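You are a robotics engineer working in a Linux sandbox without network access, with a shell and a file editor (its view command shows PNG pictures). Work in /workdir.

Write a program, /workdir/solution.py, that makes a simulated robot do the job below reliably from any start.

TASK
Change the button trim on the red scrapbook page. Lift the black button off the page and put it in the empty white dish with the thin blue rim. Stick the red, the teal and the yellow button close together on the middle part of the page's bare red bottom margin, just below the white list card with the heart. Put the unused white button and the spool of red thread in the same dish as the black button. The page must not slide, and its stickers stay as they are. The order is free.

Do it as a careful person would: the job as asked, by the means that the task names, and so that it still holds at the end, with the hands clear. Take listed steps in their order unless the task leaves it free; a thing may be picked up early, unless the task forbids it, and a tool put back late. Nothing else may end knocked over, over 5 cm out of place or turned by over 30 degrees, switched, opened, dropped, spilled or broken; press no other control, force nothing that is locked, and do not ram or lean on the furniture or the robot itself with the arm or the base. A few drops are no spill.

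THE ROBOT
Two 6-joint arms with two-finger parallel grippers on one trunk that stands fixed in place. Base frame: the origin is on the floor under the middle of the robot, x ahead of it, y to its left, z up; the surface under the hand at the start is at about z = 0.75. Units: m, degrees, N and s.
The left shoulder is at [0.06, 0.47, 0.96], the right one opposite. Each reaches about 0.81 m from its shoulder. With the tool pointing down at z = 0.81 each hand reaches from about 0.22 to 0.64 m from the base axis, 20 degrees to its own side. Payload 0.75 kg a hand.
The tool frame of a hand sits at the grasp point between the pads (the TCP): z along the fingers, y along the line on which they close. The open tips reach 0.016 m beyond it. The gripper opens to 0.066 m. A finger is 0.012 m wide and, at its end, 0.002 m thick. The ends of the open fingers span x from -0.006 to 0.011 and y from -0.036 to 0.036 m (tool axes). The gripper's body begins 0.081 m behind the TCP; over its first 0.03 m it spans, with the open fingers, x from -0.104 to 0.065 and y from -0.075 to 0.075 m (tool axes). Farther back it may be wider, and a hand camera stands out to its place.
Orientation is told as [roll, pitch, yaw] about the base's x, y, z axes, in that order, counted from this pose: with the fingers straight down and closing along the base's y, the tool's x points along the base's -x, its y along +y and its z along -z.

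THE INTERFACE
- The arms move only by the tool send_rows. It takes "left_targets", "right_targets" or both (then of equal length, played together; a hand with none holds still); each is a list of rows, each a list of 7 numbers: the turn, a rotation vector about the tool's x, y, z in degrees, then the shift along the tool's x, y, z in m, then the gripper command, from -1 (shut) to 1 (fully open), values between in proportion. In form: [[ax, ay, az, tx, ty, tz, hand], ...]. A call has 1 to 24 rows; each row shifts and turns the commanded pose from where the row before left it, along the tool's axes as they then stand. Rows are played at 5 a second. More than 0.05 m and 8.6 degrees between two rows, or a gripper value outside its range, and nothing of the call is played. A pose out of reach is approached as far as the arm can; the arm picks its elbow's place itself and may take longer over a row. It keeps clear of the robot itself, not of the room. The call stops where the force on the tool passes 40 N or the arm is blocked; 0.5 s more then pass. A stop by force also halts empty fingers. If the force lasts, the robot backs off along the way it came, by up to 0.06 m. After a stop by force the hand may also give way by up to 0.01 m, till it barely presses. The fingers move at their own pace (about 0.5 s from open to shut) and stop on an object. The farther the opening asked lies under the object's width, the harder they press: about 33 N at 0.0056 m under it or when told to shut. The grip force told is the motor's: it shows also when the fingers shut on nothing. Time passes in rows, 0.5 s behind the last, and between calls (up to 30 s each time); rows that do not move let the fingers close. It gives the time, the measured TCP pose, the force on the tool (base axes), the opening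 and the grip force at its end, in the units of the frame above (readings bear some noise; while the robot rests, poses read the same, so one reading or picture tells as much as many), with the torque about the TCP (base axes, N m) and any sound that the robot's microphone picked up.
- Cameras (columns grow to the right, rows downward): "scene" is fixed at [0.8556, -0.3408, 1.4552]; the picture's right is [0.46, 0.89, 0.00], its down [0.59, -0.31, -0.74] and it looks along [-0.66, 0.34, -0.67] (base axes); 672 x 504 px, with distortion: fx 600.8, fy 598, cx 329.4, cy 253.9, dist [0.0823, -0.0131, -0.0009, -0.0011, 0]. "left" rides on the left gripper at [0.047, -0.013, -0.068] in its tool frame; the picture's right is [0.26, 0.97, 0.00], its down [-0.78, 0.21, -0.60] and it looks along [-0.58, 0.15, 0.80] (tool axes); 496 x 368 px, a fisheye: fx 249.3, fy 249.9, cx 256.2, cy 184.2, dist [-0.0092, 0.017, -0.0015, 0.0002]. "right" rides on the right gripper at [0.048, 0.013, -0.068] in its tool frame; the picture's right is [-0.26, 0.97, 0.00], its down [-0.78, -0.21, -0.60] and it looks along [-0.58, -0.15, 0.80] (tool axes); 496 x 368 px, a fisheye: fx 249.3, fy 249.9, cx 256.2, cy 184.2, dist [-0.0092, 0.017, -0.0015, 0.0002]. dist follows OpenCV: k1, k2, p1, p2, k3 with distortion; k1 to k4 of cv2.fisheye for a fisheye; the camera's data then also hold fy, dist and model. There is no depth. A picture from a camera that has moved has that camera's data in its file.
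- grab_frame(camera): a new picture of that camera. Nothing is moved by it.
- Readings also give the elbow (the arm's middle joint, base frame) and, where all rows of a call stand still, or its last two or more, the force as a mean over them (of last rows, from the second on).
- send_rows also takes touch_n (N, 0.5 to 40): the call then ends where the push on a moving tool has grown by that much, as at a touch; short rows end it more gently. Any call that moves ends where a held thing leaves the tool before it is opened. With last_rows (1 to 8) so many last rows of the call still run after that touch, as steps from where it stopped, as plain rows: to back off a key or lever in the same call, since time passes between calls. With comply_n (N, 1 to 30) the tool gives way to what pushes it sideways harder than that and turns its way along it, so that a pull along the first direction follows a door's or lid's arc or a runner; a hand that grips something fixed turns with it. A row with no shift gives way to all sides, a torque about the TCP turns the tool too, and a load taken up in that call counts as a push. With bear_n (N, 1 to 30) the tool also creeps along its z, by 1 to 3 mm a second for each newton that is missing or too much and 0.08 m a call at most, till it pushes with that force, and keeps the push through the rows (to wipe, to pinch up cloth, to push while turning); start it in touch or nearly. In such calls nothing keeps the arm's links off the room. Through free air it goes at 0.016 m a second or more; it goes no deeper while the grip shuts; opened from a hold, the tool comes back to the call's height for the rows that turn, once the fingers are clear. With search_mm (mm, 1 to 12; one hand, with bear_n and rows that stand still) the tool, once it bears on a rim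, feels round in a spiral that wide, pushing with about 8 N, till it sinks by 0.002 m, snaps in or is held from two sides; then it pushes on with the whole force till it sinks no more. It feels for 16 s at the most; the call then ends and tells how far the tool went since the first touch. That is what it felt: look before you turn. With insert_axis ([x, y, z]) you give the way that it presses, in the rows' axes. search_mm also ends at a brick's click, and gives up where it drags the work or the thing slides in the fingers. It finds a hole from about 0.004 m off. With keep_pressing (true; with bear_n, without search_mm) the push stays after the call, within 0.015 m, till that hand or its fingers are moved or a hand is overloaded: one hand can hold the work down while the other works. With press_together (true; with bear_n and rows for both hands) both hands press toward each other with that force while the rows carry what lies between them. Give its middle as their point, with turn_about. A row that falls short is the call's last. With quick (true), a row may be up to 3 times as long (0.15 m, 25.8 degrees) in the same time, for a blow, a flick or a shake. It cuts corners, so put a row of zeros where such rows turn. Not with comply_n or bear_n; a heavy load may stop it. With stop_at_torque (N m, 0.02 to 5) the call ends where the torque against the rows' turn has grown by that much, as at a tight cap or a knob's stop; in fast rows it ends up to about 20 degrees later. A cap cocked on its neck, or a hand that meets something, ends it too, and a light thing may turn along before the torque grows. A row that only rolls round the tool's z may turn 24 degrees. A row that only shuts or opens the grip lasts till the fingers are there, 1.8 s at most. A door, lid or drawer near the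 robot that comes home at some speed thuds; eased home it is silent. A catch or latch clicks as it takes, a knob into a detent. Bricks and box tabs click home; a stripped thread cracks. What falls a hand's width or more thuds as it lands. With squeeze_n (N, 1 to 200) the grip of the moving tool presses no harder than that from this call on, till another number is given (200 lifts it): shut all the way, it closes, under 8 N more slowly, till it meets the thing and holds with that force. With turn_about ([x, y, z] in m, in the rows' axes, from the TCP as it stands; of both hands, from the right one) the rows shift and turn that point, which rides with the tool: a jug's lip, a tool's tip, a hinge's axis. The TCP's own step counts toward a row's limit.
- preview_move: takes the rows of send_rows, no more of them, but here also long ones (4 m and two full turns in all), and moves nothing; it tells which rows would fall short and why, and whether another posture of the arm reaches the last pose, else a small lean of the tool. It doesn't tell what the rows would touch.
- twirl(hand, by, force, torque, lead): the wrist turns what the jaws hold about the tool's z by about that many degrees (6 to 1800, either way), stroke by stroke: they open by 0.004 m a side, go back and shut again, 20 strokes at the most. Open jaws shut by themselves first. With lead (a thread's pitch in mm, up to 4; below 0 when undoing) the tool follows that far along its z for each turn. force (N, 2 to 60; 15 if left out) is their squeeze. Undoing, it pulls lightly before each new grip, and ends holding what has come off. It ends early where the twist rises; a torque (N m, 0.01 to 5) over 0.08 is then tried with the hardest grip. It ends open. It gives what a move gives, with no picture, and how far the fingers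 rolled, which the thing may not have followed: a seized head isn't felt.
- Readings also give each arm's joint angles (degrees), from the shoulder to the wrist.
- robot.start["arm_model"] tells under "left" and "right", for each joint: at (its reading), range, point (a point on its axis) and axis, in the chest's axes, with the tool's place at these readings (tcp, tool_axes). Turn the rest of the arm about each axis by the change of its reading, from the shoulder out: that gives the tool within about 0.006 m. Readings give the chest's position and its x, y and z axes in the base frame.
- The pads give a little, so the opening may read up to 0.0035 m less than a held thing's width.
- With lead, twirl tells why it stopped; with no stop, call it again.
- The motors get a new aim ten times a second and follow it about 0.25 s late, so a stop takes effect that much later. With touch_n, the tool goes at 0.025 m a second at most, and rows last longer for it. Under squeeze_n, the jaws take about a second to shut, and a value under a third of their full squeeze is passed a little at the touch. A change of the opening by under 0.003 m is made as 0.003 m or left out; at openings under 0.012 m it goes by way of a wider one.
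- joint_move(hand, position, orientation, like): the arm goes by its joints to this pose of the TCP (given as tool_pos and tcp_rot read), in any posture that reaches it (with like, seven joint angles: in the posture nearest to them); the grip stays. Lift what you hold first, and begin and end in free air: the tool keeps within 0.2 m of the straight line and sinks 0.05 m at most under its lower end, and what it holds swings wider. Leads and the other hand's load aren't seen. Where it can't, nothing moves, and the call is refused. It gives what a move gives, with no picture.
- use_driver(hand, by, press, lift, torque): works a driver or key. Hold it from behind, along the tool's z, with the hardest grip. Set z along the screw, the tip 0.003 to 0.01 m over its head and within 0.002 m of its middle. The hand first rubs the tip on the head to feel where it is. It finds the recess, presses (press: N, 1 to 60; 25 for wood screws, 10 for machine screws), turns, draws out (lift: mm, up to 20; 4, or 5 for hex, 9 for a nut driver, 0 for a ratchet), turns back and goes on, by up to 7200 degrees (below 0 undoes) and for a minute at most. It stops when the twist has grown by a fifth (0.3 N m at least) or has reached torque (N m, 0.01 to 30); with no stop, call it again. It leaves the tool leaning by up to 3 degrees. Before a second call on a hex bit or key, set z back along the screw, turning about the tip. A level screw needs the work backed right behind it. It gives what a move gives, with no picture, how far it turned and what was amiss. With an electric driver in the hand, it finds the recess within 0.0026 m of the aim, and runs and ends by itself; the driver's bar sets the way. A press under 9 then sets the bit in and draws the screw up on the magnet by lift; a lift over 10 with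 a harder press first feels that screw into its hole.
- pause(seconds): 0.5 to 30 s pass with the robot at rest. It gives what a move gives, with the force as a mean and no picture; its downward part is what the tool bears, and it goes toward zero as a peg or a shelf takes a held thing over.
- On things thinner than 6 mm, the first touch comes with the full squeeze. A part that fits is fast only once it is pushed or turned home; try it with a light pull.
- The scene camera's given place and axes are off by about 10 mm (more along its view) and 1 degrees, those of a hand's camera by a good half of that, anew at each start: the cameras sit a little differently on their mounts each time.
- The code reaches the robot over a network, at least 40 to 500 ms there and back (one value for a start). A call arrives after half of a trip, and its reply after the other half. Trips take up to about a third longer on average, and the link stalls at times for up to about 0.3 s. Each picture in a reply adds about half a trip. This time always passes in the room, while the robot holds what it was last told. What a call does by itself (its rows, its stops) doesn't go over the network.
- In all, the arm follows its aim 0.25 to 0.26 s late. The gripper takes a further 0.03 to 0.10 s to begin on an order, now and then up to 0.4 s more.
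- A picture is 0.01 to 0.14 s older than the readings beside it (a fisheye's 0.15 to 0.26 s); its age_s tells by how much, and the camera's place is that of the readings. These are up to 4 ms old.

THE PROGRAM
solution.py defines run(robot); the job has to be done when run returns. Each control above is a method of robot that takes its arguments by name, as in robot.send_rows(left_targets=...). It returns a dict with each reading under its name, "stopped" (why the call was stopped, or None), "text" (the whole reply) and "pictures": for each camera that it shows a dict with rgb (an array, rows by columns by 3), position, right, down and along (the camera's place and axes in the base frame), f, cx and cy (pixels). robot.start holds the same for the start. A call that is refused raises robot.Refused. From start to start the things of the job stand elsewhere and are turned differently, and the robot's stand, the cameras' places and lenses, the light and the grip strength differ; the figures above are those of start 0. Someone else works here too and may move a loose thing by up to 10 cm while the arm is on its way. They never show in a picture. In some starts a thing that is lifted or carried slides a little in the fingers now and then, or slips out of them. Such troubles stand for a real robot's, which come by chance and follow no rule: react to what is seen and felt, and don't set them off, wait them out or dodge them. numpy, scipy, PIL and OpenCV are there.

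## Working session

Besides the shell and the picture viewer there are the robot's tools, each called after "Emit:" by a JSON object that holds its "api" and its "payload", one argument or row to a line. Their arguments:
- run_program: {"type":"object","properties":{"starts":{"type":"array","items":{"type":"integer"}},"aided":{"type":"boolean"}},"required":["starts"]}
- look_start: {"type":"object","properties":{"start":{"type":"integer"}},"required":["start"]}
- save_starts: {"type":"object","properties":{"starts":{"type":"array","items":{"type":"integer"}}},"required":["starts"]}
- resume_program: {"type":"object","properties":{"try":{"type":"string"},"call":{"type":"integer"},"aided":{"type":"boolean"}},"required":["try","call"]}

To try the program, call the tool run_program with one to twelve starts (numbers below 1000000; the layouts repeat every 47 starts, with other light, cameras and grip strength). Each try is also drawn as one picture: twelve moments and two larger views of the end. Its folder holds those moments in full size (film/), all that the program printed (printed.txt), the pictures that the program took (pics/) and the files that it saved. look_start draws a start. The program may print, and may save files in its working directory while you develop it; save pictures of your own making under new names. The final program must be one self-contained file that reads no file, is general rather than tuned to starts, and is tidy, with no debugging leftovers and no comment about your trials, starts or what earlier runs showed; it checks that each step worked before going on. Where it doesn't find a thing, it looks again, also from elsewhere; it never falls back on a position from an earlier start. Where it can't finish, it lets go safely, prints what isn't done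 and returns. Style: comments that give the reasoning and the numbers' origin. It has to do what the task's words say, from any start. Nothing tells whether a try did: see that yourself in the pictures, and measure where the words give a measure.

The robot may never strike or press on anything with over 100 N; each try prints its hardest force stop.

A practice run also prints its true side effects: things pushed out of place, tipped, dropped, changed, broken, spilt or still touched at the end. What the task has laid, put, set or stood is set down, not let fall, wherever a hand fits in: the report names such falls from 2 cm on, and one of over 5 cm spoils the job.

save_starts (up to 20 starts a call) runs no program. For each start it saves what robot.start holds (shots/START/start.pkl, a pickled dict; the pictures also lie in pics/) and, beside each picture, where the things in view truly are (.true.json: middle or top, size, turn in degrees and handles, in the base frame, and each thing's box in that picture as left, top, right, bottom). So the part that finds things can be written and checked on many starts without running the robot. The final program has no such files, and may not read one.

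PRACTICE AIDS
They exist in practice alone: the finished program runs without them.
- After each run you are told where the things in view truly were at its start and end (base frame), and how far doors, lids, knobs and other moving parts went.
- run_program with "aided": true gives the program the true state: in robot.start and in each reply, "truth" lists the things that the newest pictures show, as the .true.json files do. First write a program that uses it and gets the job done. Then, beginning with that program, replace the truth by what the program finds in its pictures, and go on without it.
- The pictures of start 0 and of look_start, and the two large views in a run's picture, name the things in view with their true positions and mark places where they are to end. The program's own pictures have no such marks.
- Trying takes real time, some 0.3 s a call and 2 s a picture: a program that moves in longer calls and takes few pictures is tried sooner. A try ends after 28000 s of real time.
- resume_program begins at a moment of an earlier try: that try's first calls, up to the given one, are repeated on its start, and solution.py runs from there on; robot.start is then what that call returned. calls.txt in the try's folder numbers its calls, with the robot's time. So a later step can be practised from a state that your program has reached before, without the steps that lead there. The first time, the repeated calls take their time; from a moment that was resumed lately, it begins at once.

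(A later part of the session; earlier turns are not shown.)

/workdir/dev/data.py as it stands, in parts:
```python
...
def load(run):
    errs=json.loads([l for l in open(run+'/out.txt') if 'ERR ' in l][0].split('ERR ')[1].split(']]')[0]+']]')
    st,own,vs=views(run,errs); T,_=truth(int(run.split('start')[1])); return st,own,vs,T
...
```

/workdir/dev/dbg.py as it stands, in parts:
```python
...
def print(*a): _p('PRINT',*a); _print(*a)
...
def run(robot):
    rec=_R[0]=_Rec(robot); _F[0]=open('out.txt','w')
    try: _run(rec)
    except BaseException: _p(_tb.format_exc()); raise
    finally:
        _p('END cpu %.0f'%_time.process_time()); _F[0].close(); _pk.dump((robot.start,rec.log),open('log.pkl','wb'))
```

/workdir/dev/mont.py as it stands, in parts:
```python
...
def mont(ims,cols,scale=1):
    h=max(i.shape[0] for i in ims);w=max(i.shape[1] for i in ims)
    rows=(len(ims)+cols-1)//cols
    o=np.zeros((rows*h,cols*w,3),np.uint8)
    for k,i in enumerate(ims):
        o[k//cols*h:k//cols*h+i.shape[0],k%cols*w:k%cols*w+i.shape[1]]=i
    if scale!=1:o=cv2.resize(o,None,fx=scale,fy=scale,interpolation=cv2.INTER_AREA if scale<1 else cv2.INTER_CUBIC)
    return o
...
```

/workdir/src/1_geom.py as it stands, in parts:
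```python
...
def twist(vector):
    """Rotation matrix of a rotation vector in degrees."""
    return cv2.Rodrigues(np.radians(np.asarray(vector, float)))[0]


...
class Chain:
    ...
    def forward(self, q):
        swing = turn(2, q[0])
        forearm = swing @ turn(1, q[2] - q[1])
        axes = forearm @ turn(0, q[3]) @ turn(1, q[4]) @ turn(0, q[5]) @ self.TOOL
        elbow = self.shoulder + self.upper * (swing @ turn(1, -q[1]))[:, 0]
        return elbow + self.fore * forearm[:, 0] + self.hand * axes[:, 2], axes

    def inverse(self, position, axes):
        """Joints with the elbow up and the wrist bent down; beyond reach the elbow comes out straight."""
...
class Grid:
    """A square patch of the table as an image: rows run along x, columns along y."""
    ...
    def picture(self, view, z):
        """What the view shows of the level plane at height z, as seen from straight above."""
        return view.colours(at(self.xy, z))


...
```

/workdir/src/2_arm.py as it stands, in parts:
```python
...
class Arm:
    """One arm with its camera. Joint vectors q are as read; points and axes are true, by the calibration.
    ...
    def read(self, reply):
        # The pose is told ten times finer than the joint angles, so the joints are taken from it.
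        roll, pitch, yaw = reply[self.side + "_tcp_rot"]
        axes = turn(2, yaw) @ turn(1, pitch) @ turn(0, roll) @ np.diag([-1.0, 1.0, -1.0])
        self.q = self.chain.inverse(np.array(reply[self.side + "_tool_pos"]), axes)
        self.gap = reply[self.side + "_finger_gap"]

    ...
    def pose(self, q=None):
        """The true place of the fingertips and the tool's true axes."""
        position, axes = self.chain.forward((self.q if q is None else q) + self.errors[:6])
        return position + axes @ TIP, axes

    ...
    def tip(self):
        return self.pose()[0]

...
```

```bash
cd /workdir && cat src/7_bench.py src/8_job.py
```

```text
# ---------------------------------------------------------------- knowing the table

WHOLE_TABLE = (0.45, 0.0), np.array([0.28, 0.45])      # middle and half size of what the hands can reach
NEARBY = 0.12           # someone may move a thing by up to 0.1 m
SURE = 0.5              # a likeness above that of the scraps and the print
CARD = TABLE + 0.0016   # the top of the list card, on which the black button sticks


class Bench:
    """The arms, the cameras and what they have seen on the table."""

    def __init__(self, robot):
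        self.robot, self.page = robot, None
        self.arms = [Arm(robot, side) for side in ("left", "right")]
        self.scene = SceneCamera(robot.start["pictures"]["scene"])
        self.dish, self.spool = Dish("dish", 0.11, 0.024), Spool("spool", 0.028, 0.043, waist=0.024)
        self.black, self.white = Button("black button", 0.023, (0, 0), dark=True), Button("white button", 0.03, (0, 0))
        self.red, self.teal = Button("red button", 0.025, (0.98, 0.08)), Button("teal button", 0.023, (-0.49, 0.05))
        self.yellow = Button("yellow button", 0.028, (0.25, -0.89))
        # The spool comes before the red button, whose search must leave out the red thread.
        self.things = [self.dish, self.spool, self.black, self.white, self.red, self.teal, self.yellow]

    def around(self, *but):
        """The things that a hand has to keep clear of."""
        return [thing for thing in self.things if thing.xy is not None and thing not in but]

    def overview(self):
        return View(self.robot.grab_frame(camera="scene")["pictures"]["scene"], self.scene)

    def travel(self, arm, tip, axes):
        """Take the tips to a point: an empty hand above the spool's height, a load no higher than it must go."""
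        load = arm.load
        cruise, hanging = (TABLE + 0.04, load.GRIP_HEIGHT) if load else (TABLE + 0.075, 0.0)
        if self.spool.xy is None:
            cruise += 0.04
        for tries_left in (2, 1, 0):
            try:
                return arm.follow(route(arm, arm.joints(tip, axes), self.around(load), cruise, hanging))
            except Halt:        # mostly the joints' friction, which the robot takes for a force
                arm.check_load()
                if not tries_left:
                    raise

    def park(self, arm):
        """Beside the shoulder, out of the other arm's way and of the scene camera's view."""
        tip = np.array([0.3, 0.42 * arm.outward, 1.0])
        if np.linalg.norm(arm.tip - tip) > 0.05:
            arm.opening = FULL_GAP
            self.travel(arm, tip, leaning(-70 * arm.outward, 10))

    def use(self, arm):
        self.park(self.arms[arm is self.arms[0]])
        return arm

    def look_from(self, arm, xy, back, aside, z, turned, tilt):
        """A picture of xy, taken from nearer the shoulder and to one side, with the hand turned inward."""
        radial = bearing(xy - arm.chain.shoulder[:2])
        while True:
            tip = at(xy - back * unit(radial) + aside * arm.outward * unit(radial + 90), z)
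            axes = leaning(radial - turned * arm.outward, tilt)
            if arm.joints(tip, axes)[2] > 45:
                break
            back, tilt = back + 0.01, min(tilt + 1, 42)
        self.travel(arm, tip, axes)
        return arm.look()

    def find_page(self):
        """A first place of the page: from the scene camera, else from the hands' cameras high over the table."""
        views = [self.overview()]
        for arm, aside in itertools.product(self.arms, (0.0, 0.25)):
            with contextlib.suppress(Trouble):
                self.page = Page(views)
                return views[0]
            views.append(self.look_from(self.use(arm), np.array([0.6, aside * arm.outward]), 0.15, 0, 1.05, 20, 35))
        self.page = Page(views)
        return views[0]

    def calibrate(self):
        """Show each hand's camera the page in postures like those of the work, and fit. Returns the views."""
        for arm in self.arms:
            self.park(arm)
        calibration, views = Calibration([*self.arms, self.scene]), [self.find_page()]
        calibration.add(views[0], self.page)
        margin = self.page.world((0, -0.1))
        for arm in sorted(self.arms, key=lambda arm: -apart(margin, arm.chain.shoulder)):
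            own = [self.use(arm).look()]
            # Heights, sides, turns and tilts differ, so that each joint's offset shows in its own way.
            for stand in ((0.22, -0.05, 1.0, 30, 20), (0.12, 0.1, 0.93, 50, 25), (0.08, 0.08, 0.85, 20, 32),
                          (0.08, -0.03, 0.85, 45, 32), (0.12, -0.08, 0.92, 20, 30)):
                with contextlib.suppress(Halt):
                    own.append(self.look_from(arm, margin, *stand))
            calibration.fingers[arm] = find_fingers(own)
            for view in own:
                view.place()
                view.valid = view.usable_pixels()
                calibration.add(view, self.page)
            if calibration.links(arm) < 2:
                raise Trouble(f"the {arm.side} camera's pictures of the page do not match")
            views += own
        calibration.solve()
        self.page = Page(views)
        if self.page.refine(views) < SURE:
            raise Trouble("the page's margin is not to be made out")
        return views

    def in_dish(self, xy):
        return xy is not None and self.dish.xy is not None and apart(xy, self.dish.xy) < self.dish.radius - 0.01

    def floor_at(self, xy):
        if self.in_dish(xy):
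            return self.dish.surface(apart(xy, self.dish.xy))
        if self.page.covers(xy):
            return PAPER if self.page.bare(self.page.local(xy), 0.002) > 0.5 else CARD
        return TABLE

    def note(self, thing, xy):
        """Record where a thing is; the dish takes its contents along."""
        if thing is self.dish:
            for other in self.around(thing):
                if self.in_dish(other.xy):
                    other.xy = other.xy + xy - thing.xy
        else:
            thing.floor = self.floor_at(xy)
        thing.xy = xy

    def spot(self, thing, views, middle, half, but=()):
        """Look for a thing in a patch of these views and note its place; tells whether it was there."""
        twins = [self.spool.xy] if thing is self.red and self.spool.xy is not None else []
        xy, likeness = thing.locate(views, middle, half, self.page, [*twins, *but])
        if likeness > SURE:
            self.note(thing, xy)
        return likeness > SURE

    def watch(self, arm):
        """A new picture from this hand; it also tells whether the tall things still stand where they did."""
        view = arm.look()
        for thing in self.around(arm.load):
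            if thing in (self.dish, self.spool) and apart(thing.xy, arm.tip) < 0.25:
                self.spot(thing, [view], thing.xy, NEARBY)
        return view

    def search(self, thing, arm):
        """Look for a thing anew: about its last place, then all over the table with both hands."""
        last = arm.tip[:2] if thing.xy is None else thing.xy
        stands = [(arm, last, back, aside) for back, aside in ((0.04, 0.0), (0.12, 0.04), (-0.03, -0.04))]
        if not arm.load:
            arm.opening = FULL_GAP
            stands += [(looker, np.array([x, y * looker.outward]), 0.06, 0.0) for looker in self.arms
                       for x, y in ((0.36, 0.28), (0.52, 0.28), (0.66, 0.08), (0.5, 0.05), (0.34, 0.05))]
        views = []
        for looker, xy, back, aside in stands:
            with contextlib.suppress(Halt):
                views.append(self.look_from(self.use(looker), xy, back, aside, TABLE + 0.13, 40, 34))
                if self.spot(thing, views[-3:] + [self.overview()], *WHOLE_TABLE):
                    return
        raise Trouble(f"the {thing.name} is not to be seen")

    def survey(self):
        views = self.calibrate()
        self.black.floor = CARD
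        for thing in self.things:
            self.spot(thing, views, *WHOLE_TABLE)
        for thing in self.things:
            if thing.xy is None:
                with contextlib.suppress(Trouble):
                    self.search(thing, self.arms[0])
# ---------------------------------------------------------------- the job

# The row in the page's frame: midway across the bare margin (v -0.153 to -0.105), under the list card,
# with 4 mm between the buttons.
ROW_V, ROW_U = -0.129, {"yellow button": -0.015, "red button": -0.0455, "teal button": 0.0145}
# In the dish the buttons lie side by side at the foot of the far wall, which leaves the bottom to the spool.
DISH_SPOTS = {"black button": (0.02, 0.0155), "white button": (0.017, -0.0145)}
PRESS = 0.014           # a command this far under the page presses with about 7 N
RELAY_COST = 4.0        # handing a thing over by way of the table, in the units of strain()


class Job(Bench):

    def __init__(self, robot):
        super().__init__(robot)
        # The middle of the row comes first; the spool, which could be knocked over in the dish, last.
        self.order = [self.black, self.white, self.yellow, self.red, self.teal, self.spool]
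        self.set_down = set()

    # ---- planning

    def home(self, thing):
        """Where the thing is to go, by what is known now."""
        if thing.name in ROW_U:
            return self.page.world((ROW_U[thing.name], ROW_V))
        if self.dish.xy is None:
            raise Trouble("the dish is not to be seen")
        if thing is not self.spool:
            return self.dish.xy + DISH_SPOTS[thing.name]
        spots = self.dish.xy + np.vstack([radius * unit(np.arange(0, 360, 15)) for radius in (0.005, 0.01, 0.014)])
        room = np.min([apart(spots, other.xy) - other.radius for other in self.around(thing, self.dish)], 0)
        return spots[np.argmax(np.minimum(room, thing.radius + 0.006) - 0.01 * apart(spots, self.dish.xy))]

    def is_home(self, thing):
        if thing not in self.set_down:
            return False
        return apart(thing.xy, self.home(thing)) < 0.007 if thing.name in ROW_U else self.in_dish(thing.xy)

    def stance(self, arm, thing, xy, tilt):
        def dislike(heading):
            # The twine leaves the fingers room beside the black button only within 25 degrees of this heading.
            on_card = thing is self.black and self.page.covers(xy)
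            return on_card * (max(abs(wrap(heading - self.page.yaw - 110)) - 25, 0) / 5) ** 2

        floor = self.release_height(thing, xy) if self.in_dish(xy) else self.floor_at(xy)
        return best_stance(arm, at(xy, floor + thing.GRIP_HEIGHT), 2 * (thing.radius + thing.ROOM), self.around(thing), tilt, dislike)

    def release_height(self, thing, xy):
        """Where its underside is when it is let go in the dish: its edge and the fingertips clear the wall."""
        beside = 0.0 if thing is self.spool else 0.005
        return self.dish.surface(apart(xy, self.dish.xy) + thing.radius + beside)

    def leg(self, arm, thing, start, end):
        """Cost and tilt of one carry. The tilt is kept throughout, so that the thing stays level."""
        return min((self.stance(arm, thing, start, tilt).cost + self.stance(arm, thing, end, tilt).cost, tilt) for tilt in TILTS)

    def free_spots(self, thing):
        """Bare places on the table in front of the robot, those nearest to both shoulders first."""
        spots = Grid((0.4, 0.0), np.array([0.12, 0.15]), 0.03).xy.reshape(-1, 2)
        room = np.min([apart(spots, other.xy) - other.radius for other in self.around(thing)], 0)
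        spots = spots[(room > 0.05) & ~self.page.covers(spots, 0.035)]
        return sorted(spots, key=lambda xy: max(apart(xy, arm.chain.shoulder) for arm in self.arms) + 0.02 / (xy[0] - PLATFORM_FRONT))

    def plan(self, thing):
        """The arm and tilt for the next carry, and a place on the table if the other arm has to take over."""
        home = self.home(thing)
        options = [(*self.leg(arm, thing, thing.xy, home), arm, None) for arm in self.arms]
        if min(option[0] for option in options) > RELAY_COST:
            for spot, (first, second) in itertools.product(self.free_spots(thing)[:4], (self.arms, self.arms[::-1])):
                cost, tilt = self.leg(first, thing, thing.xy, spot)
                options.append((cost + self.leg(second, thing, spot, home)[0] + RELAY_COST, tilt, first, spot))
        cost, tilt, arm, spot = min(options, key=lambda option: option[0])
        if cost > 30:
            raise Trouble(f"no hand has room to reach the {thing.name} and its place")
        return arm, tilt, spot

    # ---- handling

    def grip_point(self, arm, thing, heading):
        """A new, close look at the thing: where the fingertips are to take it."""
        xy = thing.centre(arm.look(), thing.xy, thing.top)
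        if xy is None:
            raise Trouble(f"the {thing.name} does not show between the fingers")
        thing.xy = xy
        return at(xy + thing.GRIP_AHEAD * unit(heading), thing.floor + thing.GRIP_HEIGHT)

    def take(self, arm, thing, tilt):
        """Pick the thing up. Returns the middle of its underside from the fingertips, in the tool's axes."""
        expected, heading = thing.xy, self.stance(arm, thing, thing.xy, tilt).heading
        axes, arm.opening = leaning(heading, tilt), 2 * (thing.radius + thing.ROOM)
        self.travel(self.use(arm), at(expected, thing.top + 0.03), axes)
        if not self.spot(thing, [self.watch(arm)], expected, NEARBY) or apart(thing.xy, expected) > 0.02:
            raise Trouble(f"the {thing.name} is not where it was")
        above = at(thing.xy + thing.GRIP_AHEAD * unit(heading), thing.floor + thing.GRIP_HEIGHT + 0.014)
        arm.follow([arm.joints(above, axes)], step=0.006)
        goal = self.grip_point(arm, thing, heading)
        arm.aim(goal, 0.0008)
        arm.sink(goal[2])
        miss = self.grip_point(arm, thing, heading) - arm.tip
        # Shutting off centre would drag the page along by a button that sticks to it.
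        if abs(miss @ axes[:, 1]) > (0.0015 if self.page.covers(thing.xy) else 0.003) or np.linalg.norm(miss) > 0.0035:
            raise Trouble(f"the fingers came down {np.linalg.norm(miss) * 1000:.1f} mm off the {thing.name}")
        arm.grip(0.0)
        arm.load = thing
        arm.check_load()
        self.set_down.discard(thing)
        tip, axes = arm.pose()
        hold = (at(thing.xy + axes[:2, 1] * ((tip[:2] - thing.xy) @ axes[:2, 1]), thing.floor) - tip) @ axes
        arm.rise(0.03)
        arm.check_load()
        return hold

    def check_page(self, view):
        """Fit the page's place to a close view; if that fails, someone has moved it."""
        if self.page.refine([view]) < 0.6:
            views = [view, self.overview()]
            self.page = Page(views)
            if self.page.refine(views) < SURE:
                raise Trouble("the page's margin is not to be made out")

    def carry(self, arm, thing, tilt, spot):
        """Bring the load above its place, which may have been moved meanwhile. Returns the place and the axes."""
        for _ in range(4):
            xy = self.home(thing) if spot is None else spot
            stance = self.stance(arm, thing, xy, tilt)
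            if stance.cost > 30:
                break
            axes = leaning(stance.heading, tilt)
            self.travel(arm, at(xy, self.floor_at(xy) + thing.GRIP_HEIGHT + 0.032), axes)
            arm.check_load()
            view = self.watch(arm)
            if spot is not None:
                return spot, axes
            if thing.name in ROW_U:
                self.check_page(view)
            elif not self.spot(self.dish, [view], self.dish.xy, NEARBY):
                self.search(self.dish, arm)
                continue
            if apart(self.home(thing), xy) < 0.015:
                return self.home(thing), axes
        raise Trouble(f"the {arm.side} hand does not get to the {thing.name}'s place")

    def put(self, arm, thing, tilt, hold, spot=None):
        """Set the load down at its home, or at spot on the table."""
        xy, axes = self.carry(arm, thing, tilt, spot)
        floor = self.release_height(thing, xy) if self.in_dish(xy) else self.floor_at(xy)
        arm.follow([arm.joints(at(xy, floor + 0.012) - axes @ hold, axes)], step=0.006)
        dish_was, view = self.dish.xy, self.watch(arm)
        if self.in_dish(xy) and apart(self.dish.xy, dish_was) > 0.006:
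            raise Trouble("the dish has been moved")
        # The thing may have slid in the fingers on the way.
        tip, axes = arm.pose()
        underside = tip + axes @ hold
        seen = thing.centre(view, underside[:2], underside[2] + thing.height)
        goal = at(xy, floor) - (at(underside if seen is None else seen, underside[2]) - tip)
        stick = self.page.covers(xy)
        arm.aim(goal, 0.0008 if stick else 0.0015)
        arm.check_load()
        if stick:
            arm.press(goal[2], PRESS, rests=8)
        elif thing is self.spool:
            arm.press(goal[2], 0.003, rests=1)
        else:
            arm.sink(goal[2] + 0.0012)
        arm.load = None
        arm.grip(2 * (thing.radius + 0.7 * thing.ROOM))
        self.note(thing, xy)
        self.set_down.add(thing)
        arm.rise(thing.height + 0.025)
        if not self.spot(thing, [self.watch(arm)], xy, 0.04):
            raise Trouble(f"the {thing.name} does not show where it was set down")

    def let_go(self, arm):
        """Get the fingers out from between the things."""
        if not arm.load and arm.tip[2] < TABLE + 0.06:
            if arm.opening == 0:
                arm.grip(min(arm.gap + 0.008, FULL_GAP))
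            arm.rise(0.04)

    def deliver(self, thing):
        """Bring one thing home, starting anew from wherever it is found after a mishap."""
        for _ in range(7):
            if self.is_home(thing):
                return
            arm = self.arms[0]
            try:
                if thing.xy is None:
                    self.search(thing, arm)
                arm, tilt, spot = self.plan(thing)
                hold = self.take(arm, thing, tilt)
                self.put(arm, thing, tilt, hold, spot)
            except Trouble as trouble:
                print(trouble)
                if arm.load:
                    arm.rise(0.02)
                    self.put(arm, thing, tilt, hold, min(self.free_spots(thing), key=lambda xy: apart(xy, arm.tip)))
                self.let_go(arm)
                self.search(thing, arm)

    def work(self):
        self.survey()
        for thing in self.order:
            self.deliver(thing)
        for arm in self.arms:
            self.park(arm)
        print("not done:", [thing.name for thing in self.order if not self.is_home(thing)])


def run(robot):
    Job(robot).work()
```

```bash
cd /workdir && cat dev/dbg.py dev/spy.py dev/slide.py dev/trace.py dev/tcentre.py dev/replay.py dev/data.py dev/exp4.py dev/tplan.py dev/mont.py; ls runs | tail -20; ls
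```

```text
# ---- development wrapper
import pickle as _pk, sys as _sys, json as _json, traceback as _tb, time as _time
np.set_printoptions(precision=2,suppress=True,linewidth=220)
class _Rec:
    def __init__(s,r): s._r=r; s.start=r.start; s.Refused=r.Refused; s.log=[]; s.t=0
    def __getattr__(s,n):
        def f(**k):
            rep=getattr(s._r,n)(**k); s.log.append((n,k,rep)); s.t=rep.get('time',s.t)
            if rep.get('stopped'): _p('   STOP',rep['stopped'])
            return rep
        return f
_R=[None]; _F=[None]
def _p(*a): _F[0].write('%4d %5.0f '%(len(_R[0].log),_R[0].t)+' '.join(str(x) for x in a)+'\n'); _F[0].flush()
def _mm(v): return None if v is None else np.round(np.asarray(v)*1e3,1)
def _wrap(cls,name,fmt):
    f=getattr(cls,name)
    def g(*a,**k):
        r=f(*a,**k); m=fmt(r,*a,**k)
        if m: _p(m)
        return r
    setattr(cls,name,g)
_wrap(Thing,'locate',lambda r,s,v,m,h,*a:'  locate %s %s %.2f n%d'%(s.name,_mm(r[0]),r[1],len(v)))
_wrap(Thing,'centre',lambda r,s,v,xy,z:'  centre %s d%s'%(s.name,None if r is None else _mm(r-xy)))
_wrap(Page,'refine',lambda r,s,v:'  page %.2f %s %.1f'%(r,_mm(s.middle),s.yaw))
_wrap(Calibration,'solve',lambda r,s:'ERR '+_json.dumps([o.errors.round(3).tolist() for o in s.owners])+' links %s'%[s.links(o) for o in s.owners])
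_wrap(Arm,'aim',lambda r,s,g,t:'  aim miss %.1f h %.1f q %s'%(r*1e3,(s.tip[2]-g[2])*1e3,s.q.round()))
_wrap(Arm,'sink',lambda r,s,z:'  sink %.1f tip %s'%((s.tip[2]-z)*1e3,_mm(s.tip)))
_wrap(Arm,'press',lambda r,s,z,*a,**k:'  press dz %.1f tip %s'%((s.tip[2]-z)*1e3,_mm(s.tip)))
_wrap(Arm,'grip',lambda r,s,o:'  grip %.1f -> %.1f tip %s'%(o*1e3,s.gap*1e3,_mm(s.tip)))
_wrap(Job,'plan',lambda r,s,t:'PLAN %s %s tilt %s relay %s'%(t.name,r[0].side,r[1],r[2]))
_wrap(Job,'take',lambda r,s,a,t,*x:'TOOK %s hold %s'%(t.name,_mm(r)))
_wrap(Job,'put',lambda r,s,a,t,*x:'PUT %s at %s uv %s dish %s'%(t.name,_mm(t.xy),_mm(s.page.local(t.xy)),_mm(t.xy-s.dish.xy)))
_print=print
def print(*a): _p('PRINT',*a); _print(*a)
_run=run
def run(robot):
    rec=_R[0]=_Rec(robot); _F[0]=open('out.txt','w')
    try: _run(rec)
    except BaseException: _p(_tb.format_exc()); raise
    finally:
        _p('END cpu %.0f'%_time.process_time()); _F[0].close(); _pk.dump((robot.start,rec.log),open('log.pkl','wb'))
# scene picture after every move made low over the page
_SPY=[]
_play=Arm.play
def _spy_play(s,*a,**k):
    try: return _play(s,*a,**k)
    finally:
        j=_J[0]
        if j.page is not None and j.page.covers(s.tip,0.03) and s.tip[2]<0.80 and _sys._getframe(1).f_code.co_name!='xx':
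            fr=_sys._getframe(1); names=[]
            while fr and len(names)<4:
                if fr.f_code.co_name not in('g','_spy_play'): names.append(fr.f_code.co_name)
                fr=fr.f_back
            pic=_R[0]._r.grab_frame(camera='scene')['pictures']['scene']
            _SPY.append((len(_R[0].log),'<'.join(names[:3]),s.tip,s.command-s.q,pic,j.scene.errors.copy(),j.page.middle,j.page.yaw))
            _pk.dump(_SPY,open('spy.pkl','wb'))
Arm.play=_spy_play
_J=[None]; _init=Job.__init__
def _i(s,r): _init(s,r); _J[0]=s
Job.__init__=_i
exec(open('dev/replay.py').read())
S=pickle.load(open(sys.argv[1]+'/spy.pkl','rb'))
pg=Page.__new__(Page); pg.middle,pg.yaw=S[0][6],S[0][7]; M=pg.world((-0.013,-0.13))
sc=SceneCamera(S[0][4]); sc.errors=S[0][5]; g=Grid(pg.middle,0.2,0.0008)
def flat(p):
    v=View(p,sc); im,ok=g.picture(v,0.751); return im,ok&pg.covers(g.xy,0.004)
def hp(im):
    l=np.log(im.mean(2)+8); h=l-cv2.GaussianBlur(l,(0,0),6); return np.clip(128+h*200,0,255).astype(np.uint8)
def shift(a,b):
    dark=lambda x:x[0].max(2)<70
    m=cv2.erode((a[1]&~ndimage.binary_opening(dark(a),iterations=3)&~ndimage.binary_opening(dark(b),iterations=3)).astype(np.uint8),np.ones((17,17)))
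    A,B=hp(a[0]),hp(b[0]); p=cv2.goodFeaturesToTrack(A,400,0.02,6,mask=m)
    if p is None or len(p)<6: return None
    q,st,_=cv2.calcOpticalFlowPyrLK(A,B,p,None,winSize=(21,21),maxLevel=2); p,q=p[st[:,0]>0,0],q[st[:,0]>0,0]
    P,Q=[(g.corner+g.step*x[:,::-1]-M)*1e3 for x in(p,q)]
    r=least_squares(lambda c:((P@turn(2,c[2])[:2,:2].T+c[:2])-Q).ravel(),np.r_[np.median(Q-P,0),0],loss='cauchy',f_scale=0.15).x
    return r,len(P)
F=[flat(s[4]) for s in S]; tot=np.zeros(3)
for i in range(1,len(S)):
    r=shift(F[i-1],F[i])
    if r is None: print(S[i][0],S[i][1],'none'); continue
    tot+=r[0]
    if len(sys.argv)>2 or np.linalg.norm(r[0][:2])>0.15: print('%4d %-22s tip d%s z%.1f lag %s page d%s n%d total %s'%(S[i][0],S[i][1],((S[i][2]-S[i-1][2])*1e3).round(1),S[i][2][2]*1e3,S[i][3][:3],r[0],r[1],tot))
print('total',tot)
exec(open('dev/replay.py').read())
import json
run=sys.argv[1]; lo,hi=int(sys.argv[2]),int(sys.argv[3])
errs=json.loads([l for l in open(run+'/out.txt') if 'ERR ' in l][0].split('ERR ')[1].split(']]')[0]+']]')
st,log=pickle.load(open(run+'/log.pkl','rb'))
class R: start=st
A={h:Arm(R,h) for h in('left','right')}; cmd={}
for (h,a),e in zip(A.items(),errs): a.errors=np.array(e); cmd[h]=a.chain.forward(a.q)
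for i,(n,k,rep) in enumerate(log):
    if n!='send_rows':
        if lo<=i+1<=hi: print(i+1,n,k)
        continue
    h='left' if 'left_targets' in k else 'right'; a=A[h]; p,M=cmd[h]
    for r in k[h+'_targets']: p=p+M@np.array(r[3:6]); M=M@twist(r[:3])
    a.read(rep); cmd[h]=a.chain.forward(a.q) if rep['stopped'] or 'out of reach' in rep['text'] else (p,M)
    if lo<=i+1<=hi:
        c=a.chain.inverse(p,M)
        print(i+1,h[0],'n%2d'%len(k[h+'_targets']),'t%.1f'%rep['time'],'tip',(a.tip*1e3).round(1),'cmd-tip',((a.pose(c)[0]-a.tip)*1e3).round(1),'lag',c-a.q,'F',rep[h+'_ft_force'],'gap %.1f'%(a.gap*1e3),rep['stopped'] or '',[l for l in rep['text'].split('\n') if 'sound' in l or 'heard' in l] or '')
exec(open('dev/data.py').read())
import re
for run in sys.argv[1:]:
    st,own,vs,T=load(run)
    class R: start=st
    B=Bench(R); row=''
    for l in open(run+'/out.txt'):
        m=re.match(r'\s*(\d+)\s+\d+\s+centre (.*) d(.*)',l)
        if not m: continue
        v=[v for v in vs if v.call==int(m[1])][0]; t=[t for t in B.things if t.name==m[2]][0]; tip,ax=v.owner.pose(v.q)
        held=v.gap<t.waist+0.001; z=tip[2]+t.height-t.GRIP_HEIGHT if held else 0.75+t.height+(0.0016 if t is B.black else 0)
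        c=t.centre(v,tip[:2],z); sc=t.last; t.centre(v,tip[:2]+0.03*unit(bearing(ax[:,2])),z)
        row+=' %s%s %s %.2f/%.2f'%(t.name[0],'H' if held else '',None if c is None else ((c-tip[:2])*1e3).round(1),sc,t.last)
    print(run,row)
import sys,pickle,re; sys.path.insert(0,'dev')
import glob
exec(''.join(open(f).read()+'\n' for f in sorted(glob.glob('src/*.py'))))
np.set_printoptions(precision=2,suppress=True,linewidth=200)
def views(run,errs=None):
    st,log=pickle.load(open(run+'/log.pkl','rb'))
    class R: start=st
    own={h:Arm(R,h) for h in('left','right')}; own['scene']=SceneCamera(st['pictures']['scene']); out=[]
    if errs is not None:
        for o,e in zip(own.values(),errs): o.errors=np.array(e)
    for i,(n,k,rep) in enumerate(log):
        if 'left_tool_pos' in rep: own['left'].read(rep); own['right'].read(rep)
        if n=='grab_frame':
            c=k['camera']; a=own[c]; v=View(rep['pictures'][c],a,*(() if c=='scene' else (a.q.copy(),a.gap))); v.name=c; v.call=i+1; out.append(v)
    return st,own,out
exec(open('/workdir/dev/replay.py').read())
from truth import *
import json
def load(run):
    errs=json.loads([l for l in open(run+'/out.txt') if 'ERR ' in l][0].split('ERR ')[1].split(']]')[0]+']]')
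    st,own,vs=views(run,errs); T,_=truth(int(run.split('start')[1])); return st,own,vs,T
RUNS=['runs/008_start2']+['runs/009_start%d'%s for s in(5,13,19,24,29)]
def shove(j,a,t,heading,tilt,side):
    R=leaning(heading,tilt); a.opening=0.012; across=R[:2,1]*side
    for i in range(4):
        j.travel(a,at(t.xy,t.top+0.03),R); a.opening=0.04; a.play([],rests=2); j.spot(t,[a.look()],t.xy,0.03); a.opening=0.012
        g=at(t.xy+across*(t.radius+0.012),t.floor+0.0038)
        a.follow([a.joints(g+0.012*UP,R)],step=0.006); a.aim(g,0.001); a.sink(g[2])
        if 0.0026<a.tip[2]-t.floor<0.0048: break
        a.rise(0.03)
    _p('SHOVE',t.name,'from',_mm(a.tip),'button',_mm(t.xy))
    for i in range(3):
        lv=a.levers()[:2,0]; a.follow([a.q+np.eye(6)[0]*(-across@lv/(lv@lv))*0.003],step=0.0005); _p('   ',_mm(a.tip))
    a.rise(0.03); a.opening=0.04; j.travel(a,at(t.xy,t.top+0.03),R); v=a.look(); j.page.refine([v]); j.spot(t,[v],t.xy,0.03); _p('SHOVED',t.name,_mm(t.xy),_mm(j.page.local(t.xy)))
def probe(j):
    a=j.arms[0]
    for x in(0.19,0.205,0.22,0.24):
        for heading in(-170,-140,-115,-100,-85):
            R=leaning(heading,32); tips=[np.array([x,0.17,z]) for z in(0.95,0.86,0.82,0.80,0.78,0.765,0.752,0.74)]
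            q=[a.command]+list(np.linspace(a.command,a.joints(tips[0],R),6))[1:]+[a.joints(t,R) for t in tips[1:]]; rows=[]
            for u,w in zip(q,q[1:]):
                (p,M),(p2,M2)=a.chain.forward(u),a.chain.forward(w); rows.append([*Rotation.from_matrix(M.T@M2).as_rotvec(degrees=True),*((p2-p)@M),0.0])
            r=j.robot.preview_move(left_targets=rows); pl=tips[-2]+hand_points(0.033)@R.T
            _p('PROBE',x,heading,'model',[round(headroom(pl,[],m)*1e3) for m in(0.003,0.008,0.015,0.025)],r['text'][:420].replace('\n',' '))
def run(robot):
    global PRESS
    j=Job(robot); j.survey(); a=j.arms[0]; j.use(a); probe(j)
    radial=bearing(j.black.xy-a.chain.shoulder[:2])
    shove(j,a,j.black,radial+20,35,-1)
    ROW_U.update({"yellow button":-0.015,"red button":-0.075,"teal button":0.045})
    for t,press in((j.yellow,0.02),(j.teal,0.002)):
        PRESS=press; j.deliver(t); shove(j,a,t,bearing(t.xy-a.chain.shoulder[:2]),32,-1)
exec(open('dev/replay.py').read())
from truth import *
import time
def job(s):
    st=pickle.load(open(f'shots/{s}/start.pkl','rb'))
    class R: start=st
    j=Job(R); T,_=truth(s)
    for t in j.things:
        k=t.name.split()[0]; t.xy=P(T[k]); t.floor=T[k]['foot_top_z'][0]
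    j.page=Page.__new__(Page); j.page.yaw=T['margin']['yaw']; j.page.middle=P(T['margin'])+turn(2,j.page.yaw)[:2,:2]@[0.013,0.130]
    return j
if __name__=='__main__':
  for s in range(int(sys.argv[1]),int(sys.argv[2])):
    j=job(s); row='%2d'%s; t0=time.time()
    for t in j.order:
        row+=' |'+t.name[:3]
        for i in range(3):
            try: a,tilt,spot=j.plan(t)
            except Trouble as e: row+=' XXX'; break
            end=j.home(t) if spot is None else spot
            s0,s1=j.stance(a,t,t.xy,tilt),j.stance(a,t,end,tilt); row+=' %s%d %.1f+%.1f'%(a.side[0],tilt,s0.cost,s1.cost)
            if t.name in ROW_U and spot is None: row+='@%d'%wrap(s1.heading-j.page.yaw)
            j.note(t,end)
            if spot is None: break
    print(row,'%.0fs'%(time.time()-t0))
import sys,cv2,numpy as np
def mont(ims,cols,scale=1):
    h=max(i.shape[0] for i in ims);w=max(i.shape[1] for i in ims)
    rows=(len(ims)+cols-1)//cols
    o=np.zeros((rows*h,cols*w,3),np.uint8)
    for k,i in enumerate(ims):
        o[k//cols*h:k//cols*h+i.shape[0],k%cols*w:k%cols*w+i.shape[1]]=i
    if scale!=1:o=cv2.resize(o,None,fx=scale,fy=scale,interpolation=cv2.INTER_AREA if scale<1 else cv2.INTER_CUBIC)
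    return o
if __name__=='__main__':
    out,cols,scale=sys.argv[1],int(sys.argv[2]),float(sys.argv[3])
    ims=[]
    for f in sys.argv[4:]:
        i=cv2.imread(f); cv2.putText(i,f[-34:],(3,12),0,0.4,(0,255,0),1); ims.append(i)
    cv2.imwrite(out,mont(ims,cols,scale))
003_start19
004_start0
005_start0
005_start17
006_start0
007_start0
008_start2
009_start13
009_start19
009_start24
009_start29
009_start5
010_start0
011_start1
011_start13
012_start1
dev
pics
runs
shots
solution.py
src
start0
```

```bash
cd /workdir && cat runs/011_start13/out.txt | cut -c1-170 | tail -90; cat dev/truth.py; python dev/tcentre.py runs/011_start1 runs/011_start13
```

```text
 186   426   relax tip [514.6  15.1 756.2]
 187   428   grip 29.3 -> 29.0 tip [515.3  14.7 758.2]
 189   430   locate teal button [514.   14.4] 0.71 n1
 189   430 PUT teal button at [514.   14.4] uv [  19.9 -128.1] dish [248.  -45.6]
 189   430 PLAN spool right tilt 32 relay None
 192   443   locate dish [227. -57.] 0.26 n1
 192   443   locate spool [ 206. -136.] 0.76 n1
 192   443   locate spool [ 206. -136.] 0.76 n1
 194   446   centre spool d[-1.2  0.2]
 197   452   aim miss 0.3 h 9.5 q [ 50.  52. 105.  43.  48.  49.]
 198   454   sink 0.2 tip [ 200.3 -132.9  768.2]
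 199   454   centre spool d[0.  0.2]
 200   457   grip 0.0 -> 22.7 tip [ 200.4 -132.7  767.9]
 200   457 PRINT the spool is not held: the fingers are 23 mm apart
 201   459   grip 30.7 -> 30.7 tip [ 200.3 -132.7  767.8]
 205   465   locate spool [ 206. -134.] 0.82 n2
 205   465 PLAN spool right tilt 32 relay None
 207   471   locate dish [229. -59.] 0.23 n1
 207   471   locate spool [ 206. -134.] 0.71 n1
 207   471   locate spool [ 206. -134.] 0.71 n1
 209   475   centre spool d[-0.4 -0.2]
 210   477   aim miss 0.3 h 12.4 q [ 50.  53. 105.  43.  49.  49.]
 214   485   sink -1.3 tip [ 201.  -133.4  766.7]
 215   485   centre spool d[-0.2 -0.2]
 216   488   grip 0.0 -> 22.4 tip [ 201.  -133.2  766.6]
 216   488 PRINT the spool is not held: the fingers are 22 mm apart
 217   490   grip 30.4 -> 30.4 tip [ 201.1 -133.2  766.6]
 221   496   locate spool [ 206. -136.] 0.83 n2
 221   496 PLAN spool right tilt 32 relay None
 223   502   locate dish [229. -57.] 0.22 n1
 223   502   locate spool [ 206. -134.] 0.81 n1
 223   502   locate spool [ 206. -134.] 0.81 n1
 225   506   centre spool d[-0.6 -1. ]
 226   508   aim miss 0.3 h 12.5 q [ 50.  52. 104.  43.  49.  50.]
 230   516   sink -0.9 tip [ 200.4 -132.7  767.1]
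 231   516   centre spool d[-0.4  0.4]
 232   519   grip 0.0 -> 22.2 tip [ 199.8 -133.3  766. ]
 232   519 PRINT the spool is not held: the fingers are 22 mm apart
 233   520   grip 30.2 -> 30.2 tip [ 199.9 -133.3  766. ]
 237   527   locate spool [ 206. -134.] 0.81 n2
 237   527 PLAN spool right tilt 32 relay None
 239   533   locate dish [227. -57.] 0.25 n1
 239   533   locate spool [ 206. -134.] 0.72 n1
 239   533   locate spool [ 206. -134.] 0.72 n1
 241   537   centre spool d[-0.2 -0.8]
 243   540   aim miss 0.4 h 13.4 q [ 50.  53. 104.  43.  49.  50.]
 244   543   sink -0.0 tip [ 201.1 -132.1  768. ]
 245   543   centre spool d[-0.2  0.4]
 246   546   grip 0.0 -> 22.6 tip [ 200.9 -132.7  767.2]
 246   546 PRINT the spool is not held: the fingers are 23 mm apart
 247   547   grip 30.6 -> 30.6 tip [ 200.7 -132.7  767.1]
 251   554   locate spool [ 206. -134.] 0.83 n2
 251   554 PLAN spool right tilt 32 relay None
 253   560   locate dish [225. -55.] 0.25 n1
 253   560   locate spool [ 206. -134.] 0.75 n1
 253   560   locate spool [ 206. -134.] 0.75 n1
 255   563   centre spool d[ 0.  -0.4]
 256   566   aim miss 0.4 h 12.9 q [ 50.  52. 104.  42.  49.  50.]
 259   572   sink -0.1 tip [ 200.6 -132.8  767.9]
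 260   572   centre spool d[-0.2  0.2]
 261   575   grip 0.0 -> 22.7 tip [ 200.4 -132.7  767.8]
 261   575 PRINT the spool is not held: the fingers are 23 mm apart
 262   576   grip 30.7 -> 30.7 tip [ 200.8 -133.4  767.5]
 266   583   locate spool [ 206. -134.] 0.82 n2
 266   583 PLAN spool right tilt 32 relay None
 268   589   locate dish [229. -59.] 0.21 n1
 268   589   locate spool [ 206. -134.] 0.76 n1
 268   589   locate spool [ 206. -134.] 0.76 n1
 270   593   centre spool d[-0.4 -0.2]
 272   596   aim miss 0.5 h 10.9 q [ 50.  52. 105.  43.  49.  49.]
 274   600   sink 0.3 tip [ 201.  -131.7  768.3]
 275   600   centre spool d[0.2 0. ]
 276   603   grip 0.0 -> 22.9 tip [ 200.8 -131.9  767.9]
 276   603 PRINT the spool is not held: the fingers are 23 mm apart
 277   605   grip 30.9 -> 30.9 tip [ 200.6 -132.   767.8]
 281   612   locate spool [ 206. -134.] 0.82 n2
 281   612 PLAN spool right tilt 32 relay None
 283   618   locate dish [231. -59.] 0.25 n1
 283   618   locate spool [ 206. -134.] 0.70 n1
 283   618   locate spool [ 206. -134.] 0.70 n1
 285   621   centre spool d[-0.2 -0.4]
 286   623   aim miss 0.5 h 10.1 q [ 50.  52. 105.  43.  49.  49.]
 290   631   sink -1.2 tip [ 200.6 -132.7  766.8]
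 291   631   centre spool d[-0.2  0.2]
 292   634   grip 0.0 -> 22.4 tip [ 200.4 -132.8  766.6]
 292   634 PRINT the spool is not held: the fingers are 22 mm apart
 293   635   grip 30.4 -> 30.4 tip [ 200.3 -132.7  766.5]
 297   642   locate spool [ 206. -134.] 0.81 n2
 298   647 PRINT not done: ['spool']
 298   647 END cpu 36
import json,glob,pickle,numpy as np
def truth(s):
    T={}; other=[]
    seen=[]
    for c in('scene','left','right'):
        for t in json.load(open(f'/workdir/shots/{s}/pics/000_{c}.true.json'))['things']:
            p=t.get('centre',t.get('top'))
            if (t['name'],p) in seen: continue
            seen.append((t['name'],p)); n=t['name']
            if n=='self-adhesive button':
                d=round(t['size'][0]*1000); k={25:'red',28:'yellow',30:'white'}.get(d) or ('black' if t['foot_top_z'][0]>0.751 else 'teal'); T[k]=t
            elif n=='bead dish': T['dish']=t
            elif n=='thread spool': T['spool']=t
            elif n=='page bottom margin': T['margin']=t
            elif n=='scrapbook page': T['page']=t
            else: other.append(t)
    return T,other
def P(t): return np.array(t.get('centre',t.get('top')))[:2]
runs/011_start1  b [0.5 0.1] 0.62/0.33 b [ 0.7 -0.7] 0.61/0.32 bH [0.1 0.3] 0.52/0.00 w [1.2 0.4] 0.88/0.00 w [0.8 0. ] 0.87/0.00 wH [-0.8  0. ] 0.40/0.06 y [0.2 1.6] 0.84/0.00 y [-0.8  0.6] 0.80/0.00 yH [0.  0.2] 0.82/0.08 r [0.7 1.5] 0.78/0.00 r [-1.9  0.1] 0.72/0.00 rH [0.1 0.7] 0.38/0.73 t [ 0.3 -0.3] 0.84/0.00 t [1.5 1.1] 0.69/0.00 tH [-0.1  0.9] 0.78/0.10 s [ 1.8 -4.6] 0.42/0.00 s [ 1.4 -3.6] 0.50/0.00 s [ 1.6 -3.2] 0.37/0.00 s [ 0.8 -3.6] 0.45/0.00 s [-0.2 -4.2] 0.53/0.00 s [ 1.4 -3.2] 0.47/0.00 s [ 1.  -5.2] 0.55/0.00 s [ 2.2 -4.2] 0.49/0.00 s [ 1.4 -3.6] 0.31/0.00 s [ 0.2 -5.8] 0.55/0.00 s [ 2. -5.] 0.50/0.00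 s [ 0.  -4.4] 0.48/0.00 s [ 0.6 -4.8] 0.53/0.00 s [ 1.2 -4. ] 0.48/0.00
runs/011_start13  b [-0.7  2.7] 0.70/0.31 b [-1.3  0.7] 0.62/0.32 bH [1.3 1.1] 0.65/0.00 w [0.8 0.8] 0.86/0.00 w [1.2 1. ] 0.88/0.00 wH [-1.6  1.2] 0.39/0.08 y [1.  2.4] 0.81/0.00 y [ 0.8 -0.8] 0.80/0.00 yH [ 0.4 -1.8] 0.85/0.16 r [-0.3 -0.5] 0.80/0.00 r [-0.3  1.3] 0.72/0.01 r [-0.1  2.1] 0.78/0.01 r [0.7 0.9] 0.66/0.01 rH [0.3 1.7] 0.49/0.76 r [2.3 1.3] 0.81/0.85 r [-0.9  1.3] 0.79/0.84 rH [0.1 1.1] 0.51/0.82 t [-0.1  2.7] 0.85/0.00 t [-1.7 -0.1] 0.74/0.00 tH [0.1 0.9] 0.81/0.09 s None 0.14/0.11 s None -0.00/-0.00 s [ 4.6 -2.8] 0.22/0.10 s None 0.08/-0.00 s [ 3.4 -4.8] 0.21/0.16 s None 0.03/-0.00 s [ 3.6 -5. ] 0.24/0.09 s None 0.09/-0.00 s None 0.14/0.24 s None 0.13/-0.00 s [ 4.8 -5. ] 0.25/0.19 s None 0.08/0.00 s [ 4.4 -3. ] 0.17/0.19 s None 0.12/0.03
```

```bash
cd /workdir && cat > dev/t1.py <<'E'
exec(open('dev/data.py').read())
from mont import mont
ims=[]
for run,calls in(('runs/011_start13',(194,199,209,215)),('runs/011_start1',None)):
    st,own,vs,T=load(run)
    if calls is None:
        calls=[int(l.split()[0]) for l in open(run+'/out.txt') if 'centre spool' in l][:4]
    for c in calls:
        v=[v for v in vs if v.call==c][0]; tip,ax=v.owner.pose(v.q)
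        g=Grid(tip[:2],0.025,0.0002); rgb,ok=g.picture(v,0.793)
        ims.append(np.uint8(rgb[...,::-1]).copy())
    ims2=[np.uint8([v for v in vs if v.call==c][0].rgb[...,::-1]) for c in calls[:2]]
    cv2.imwrite('pics/t2_%s.png'%run[-2:],mont(ims2,2))
cv2.imwrite('pics/t1.png',mont(ims,4))
E
python dev/t1.py && python dev/mont.py pics/t3.png 1 1 pics/t1.png pics/t2_13.png
```

```text
(no output)
```

View /workdir/pics/t3.png

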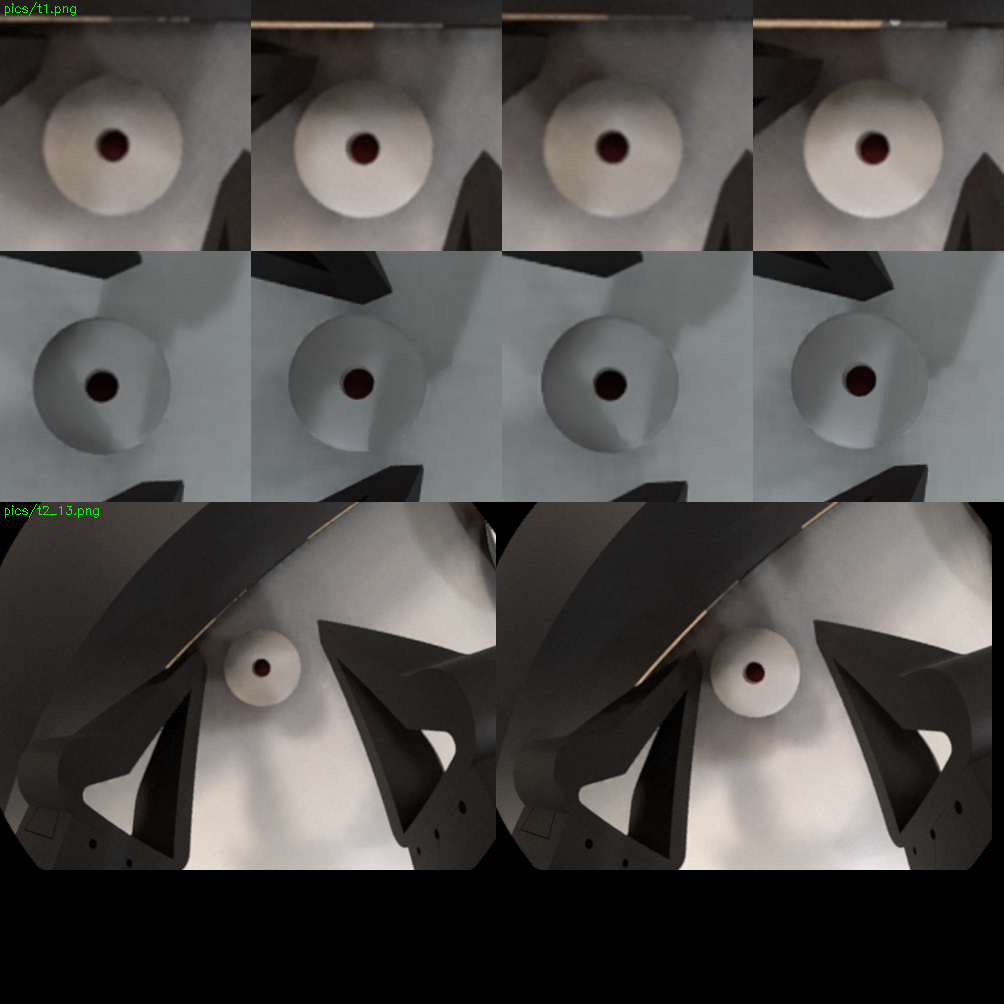

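```bash
cd /workdir && cat > dev/stiff.py <<'E'
exec(open('dev/replay.py').read())
for run in sys.argv[1:]:
  st,log=pickle.load(open(run+'/log.pkl','rb'))
  class R: start=st
  A={h:Arm(R,h) for h in('left','right')}; cmd={h:a.chain.forward(a.q) for h,a in A.items()}; D={h:[] for h in A}
  for i,(n,k,rep) in enumerate(log):
    if n!='send_rows': continue
    h='left' if 'left_targets' in k else 'right'; a=A[h]; p,M=cmd[h]
    for r in k[h+'_targets']: p=p+M@np.array(r[3:6]); M=M@twist(r[:3])
    a.read(rep); cmd[h]=a.chain.forward(a.q) if rep['stopped'] or 'out of reach' in rep['text'] else (p,M)
    if rep['stopped']: continue
    c=a.chain.inverse(p,M); p0,M0=a.chain.forward(a.q); J=[]
    for e in np.eye(6):
        p1,M1=a.chain.forward(a.q+e*0.01); J.append(np.r_[p1-p0,Rotation.from_matrix(M1@M0.T).as_rotvec()]/np.radians(0.01))
    tau=np.array(J)@np.r_[rep[h+'_ft_force'],rep[h+'_moment']]
    D[h].append((c-a.q,tau,a.q.copy()))
  for h,d in D.items():
    if len(d)<20: continue
    L,T,Q=map(np.array,zip(*d)); row=''
    dL,dT,dQ=np.diff(L,axis=0),np.diff(T,axis=0),np.diff(Q,axis=0); ok=abs(dQ).max(1)<8
    for j in range(6):
        x,y=np.radians(dL[ok,j]),dT[ok,j]; k=(x@y)/(x@x); row+=' K%d %.1f (r %.2f) lagrange %.2f'%(j,-k,np.corrcoef(x,y)[0,1],np.percentile(L[:,j],90)-np.percentile(L[:,j],10))
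    print(run,h,ok.sum(),row)
E
python dev/stiff.py runs/011_start1 runs/011_start13 runs/012_start1; grep -n "press\|PUT" runs/012_start1/out.txt | head
```

```text
runs/011_start1 left 65  K0 135.2 (r -0.25) lagrange 0.35 K1 98.9 (r -0.77) lagrange 2.42 K2 306.0 (r -0.41) lagrange 0.85 K3 11.0 (r -0.17) lagrange 1.15 K4 161.6 (r -0.51) lagrange 0.79 K5 1.5 (r -0.17) lagrange 1.02
runs/011_start1 right 68  K0 6.5 (r -0.02) lagrange 0.28 K1 127.3 (r -0.84) lagrange 2.09 K2 392.3 (r -0.69) lagrange 0.93 K3 -0.9 (r 0.01) lagrange 1.02 K4 -16.9 (r 0.07) lagrange 0.69 K5 1.6 (r -0.12) lagrange 1.03
runs/011_start13 left 84  K0 86.1 (r -0.21) lagrange 0.36 K1 120.6 (r -0.86) lagrange 3.37 K2 214.8 (r -0.22) lagrange 0.95 K3 27.8 (r -0.44) lagrange 1.46 K4 128.6 (r -0.40) lagrange 0.81 K5 0.4 (r -0.03) lagrange 1.20
runs/011_start13 right 72  K0 33.7 (r -0.11) lagrange 0.50 K1 102.8 (r -0.83) lagrange 1.92 K2 324.1 (r -0.72) lagrange 0.80 K3 -33.8 (r 0.26) lagrange 0.63 K4 -55.7 (r 0.24) lagrange 0.58 K5 -1.7 (r 0.07) lagrange 0.71
runs/012_start1 left 64  K0 44.8 (r -0.27) lagrange 0.63 K1 50.1 (r -0.53) lagrange 4.77 K2 -7.7 (r 0.03) lagrange 2.09 K3 0.1 (r -0.01) lagrange 1.74 K4 64.6 (r -0.21) lagrange 1.37 K5 0.4 (r -0.07) lagrange 2.25
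55:  91   173   press dz -1.0 tip [517.6  61.2 751.4]
59:  94   177 PUT yellow button at [513.9  60.5] uv [ -12.7 -132.8] dish [224.9  -4.5]
86: 127   240   press dz 0.8 tip [507.8  -1.4 752.1]
91: 130   244 PUT teal button at [507.2  -2. ] uv [  44.6 -130.5] dish [219.2 -64. ]
```

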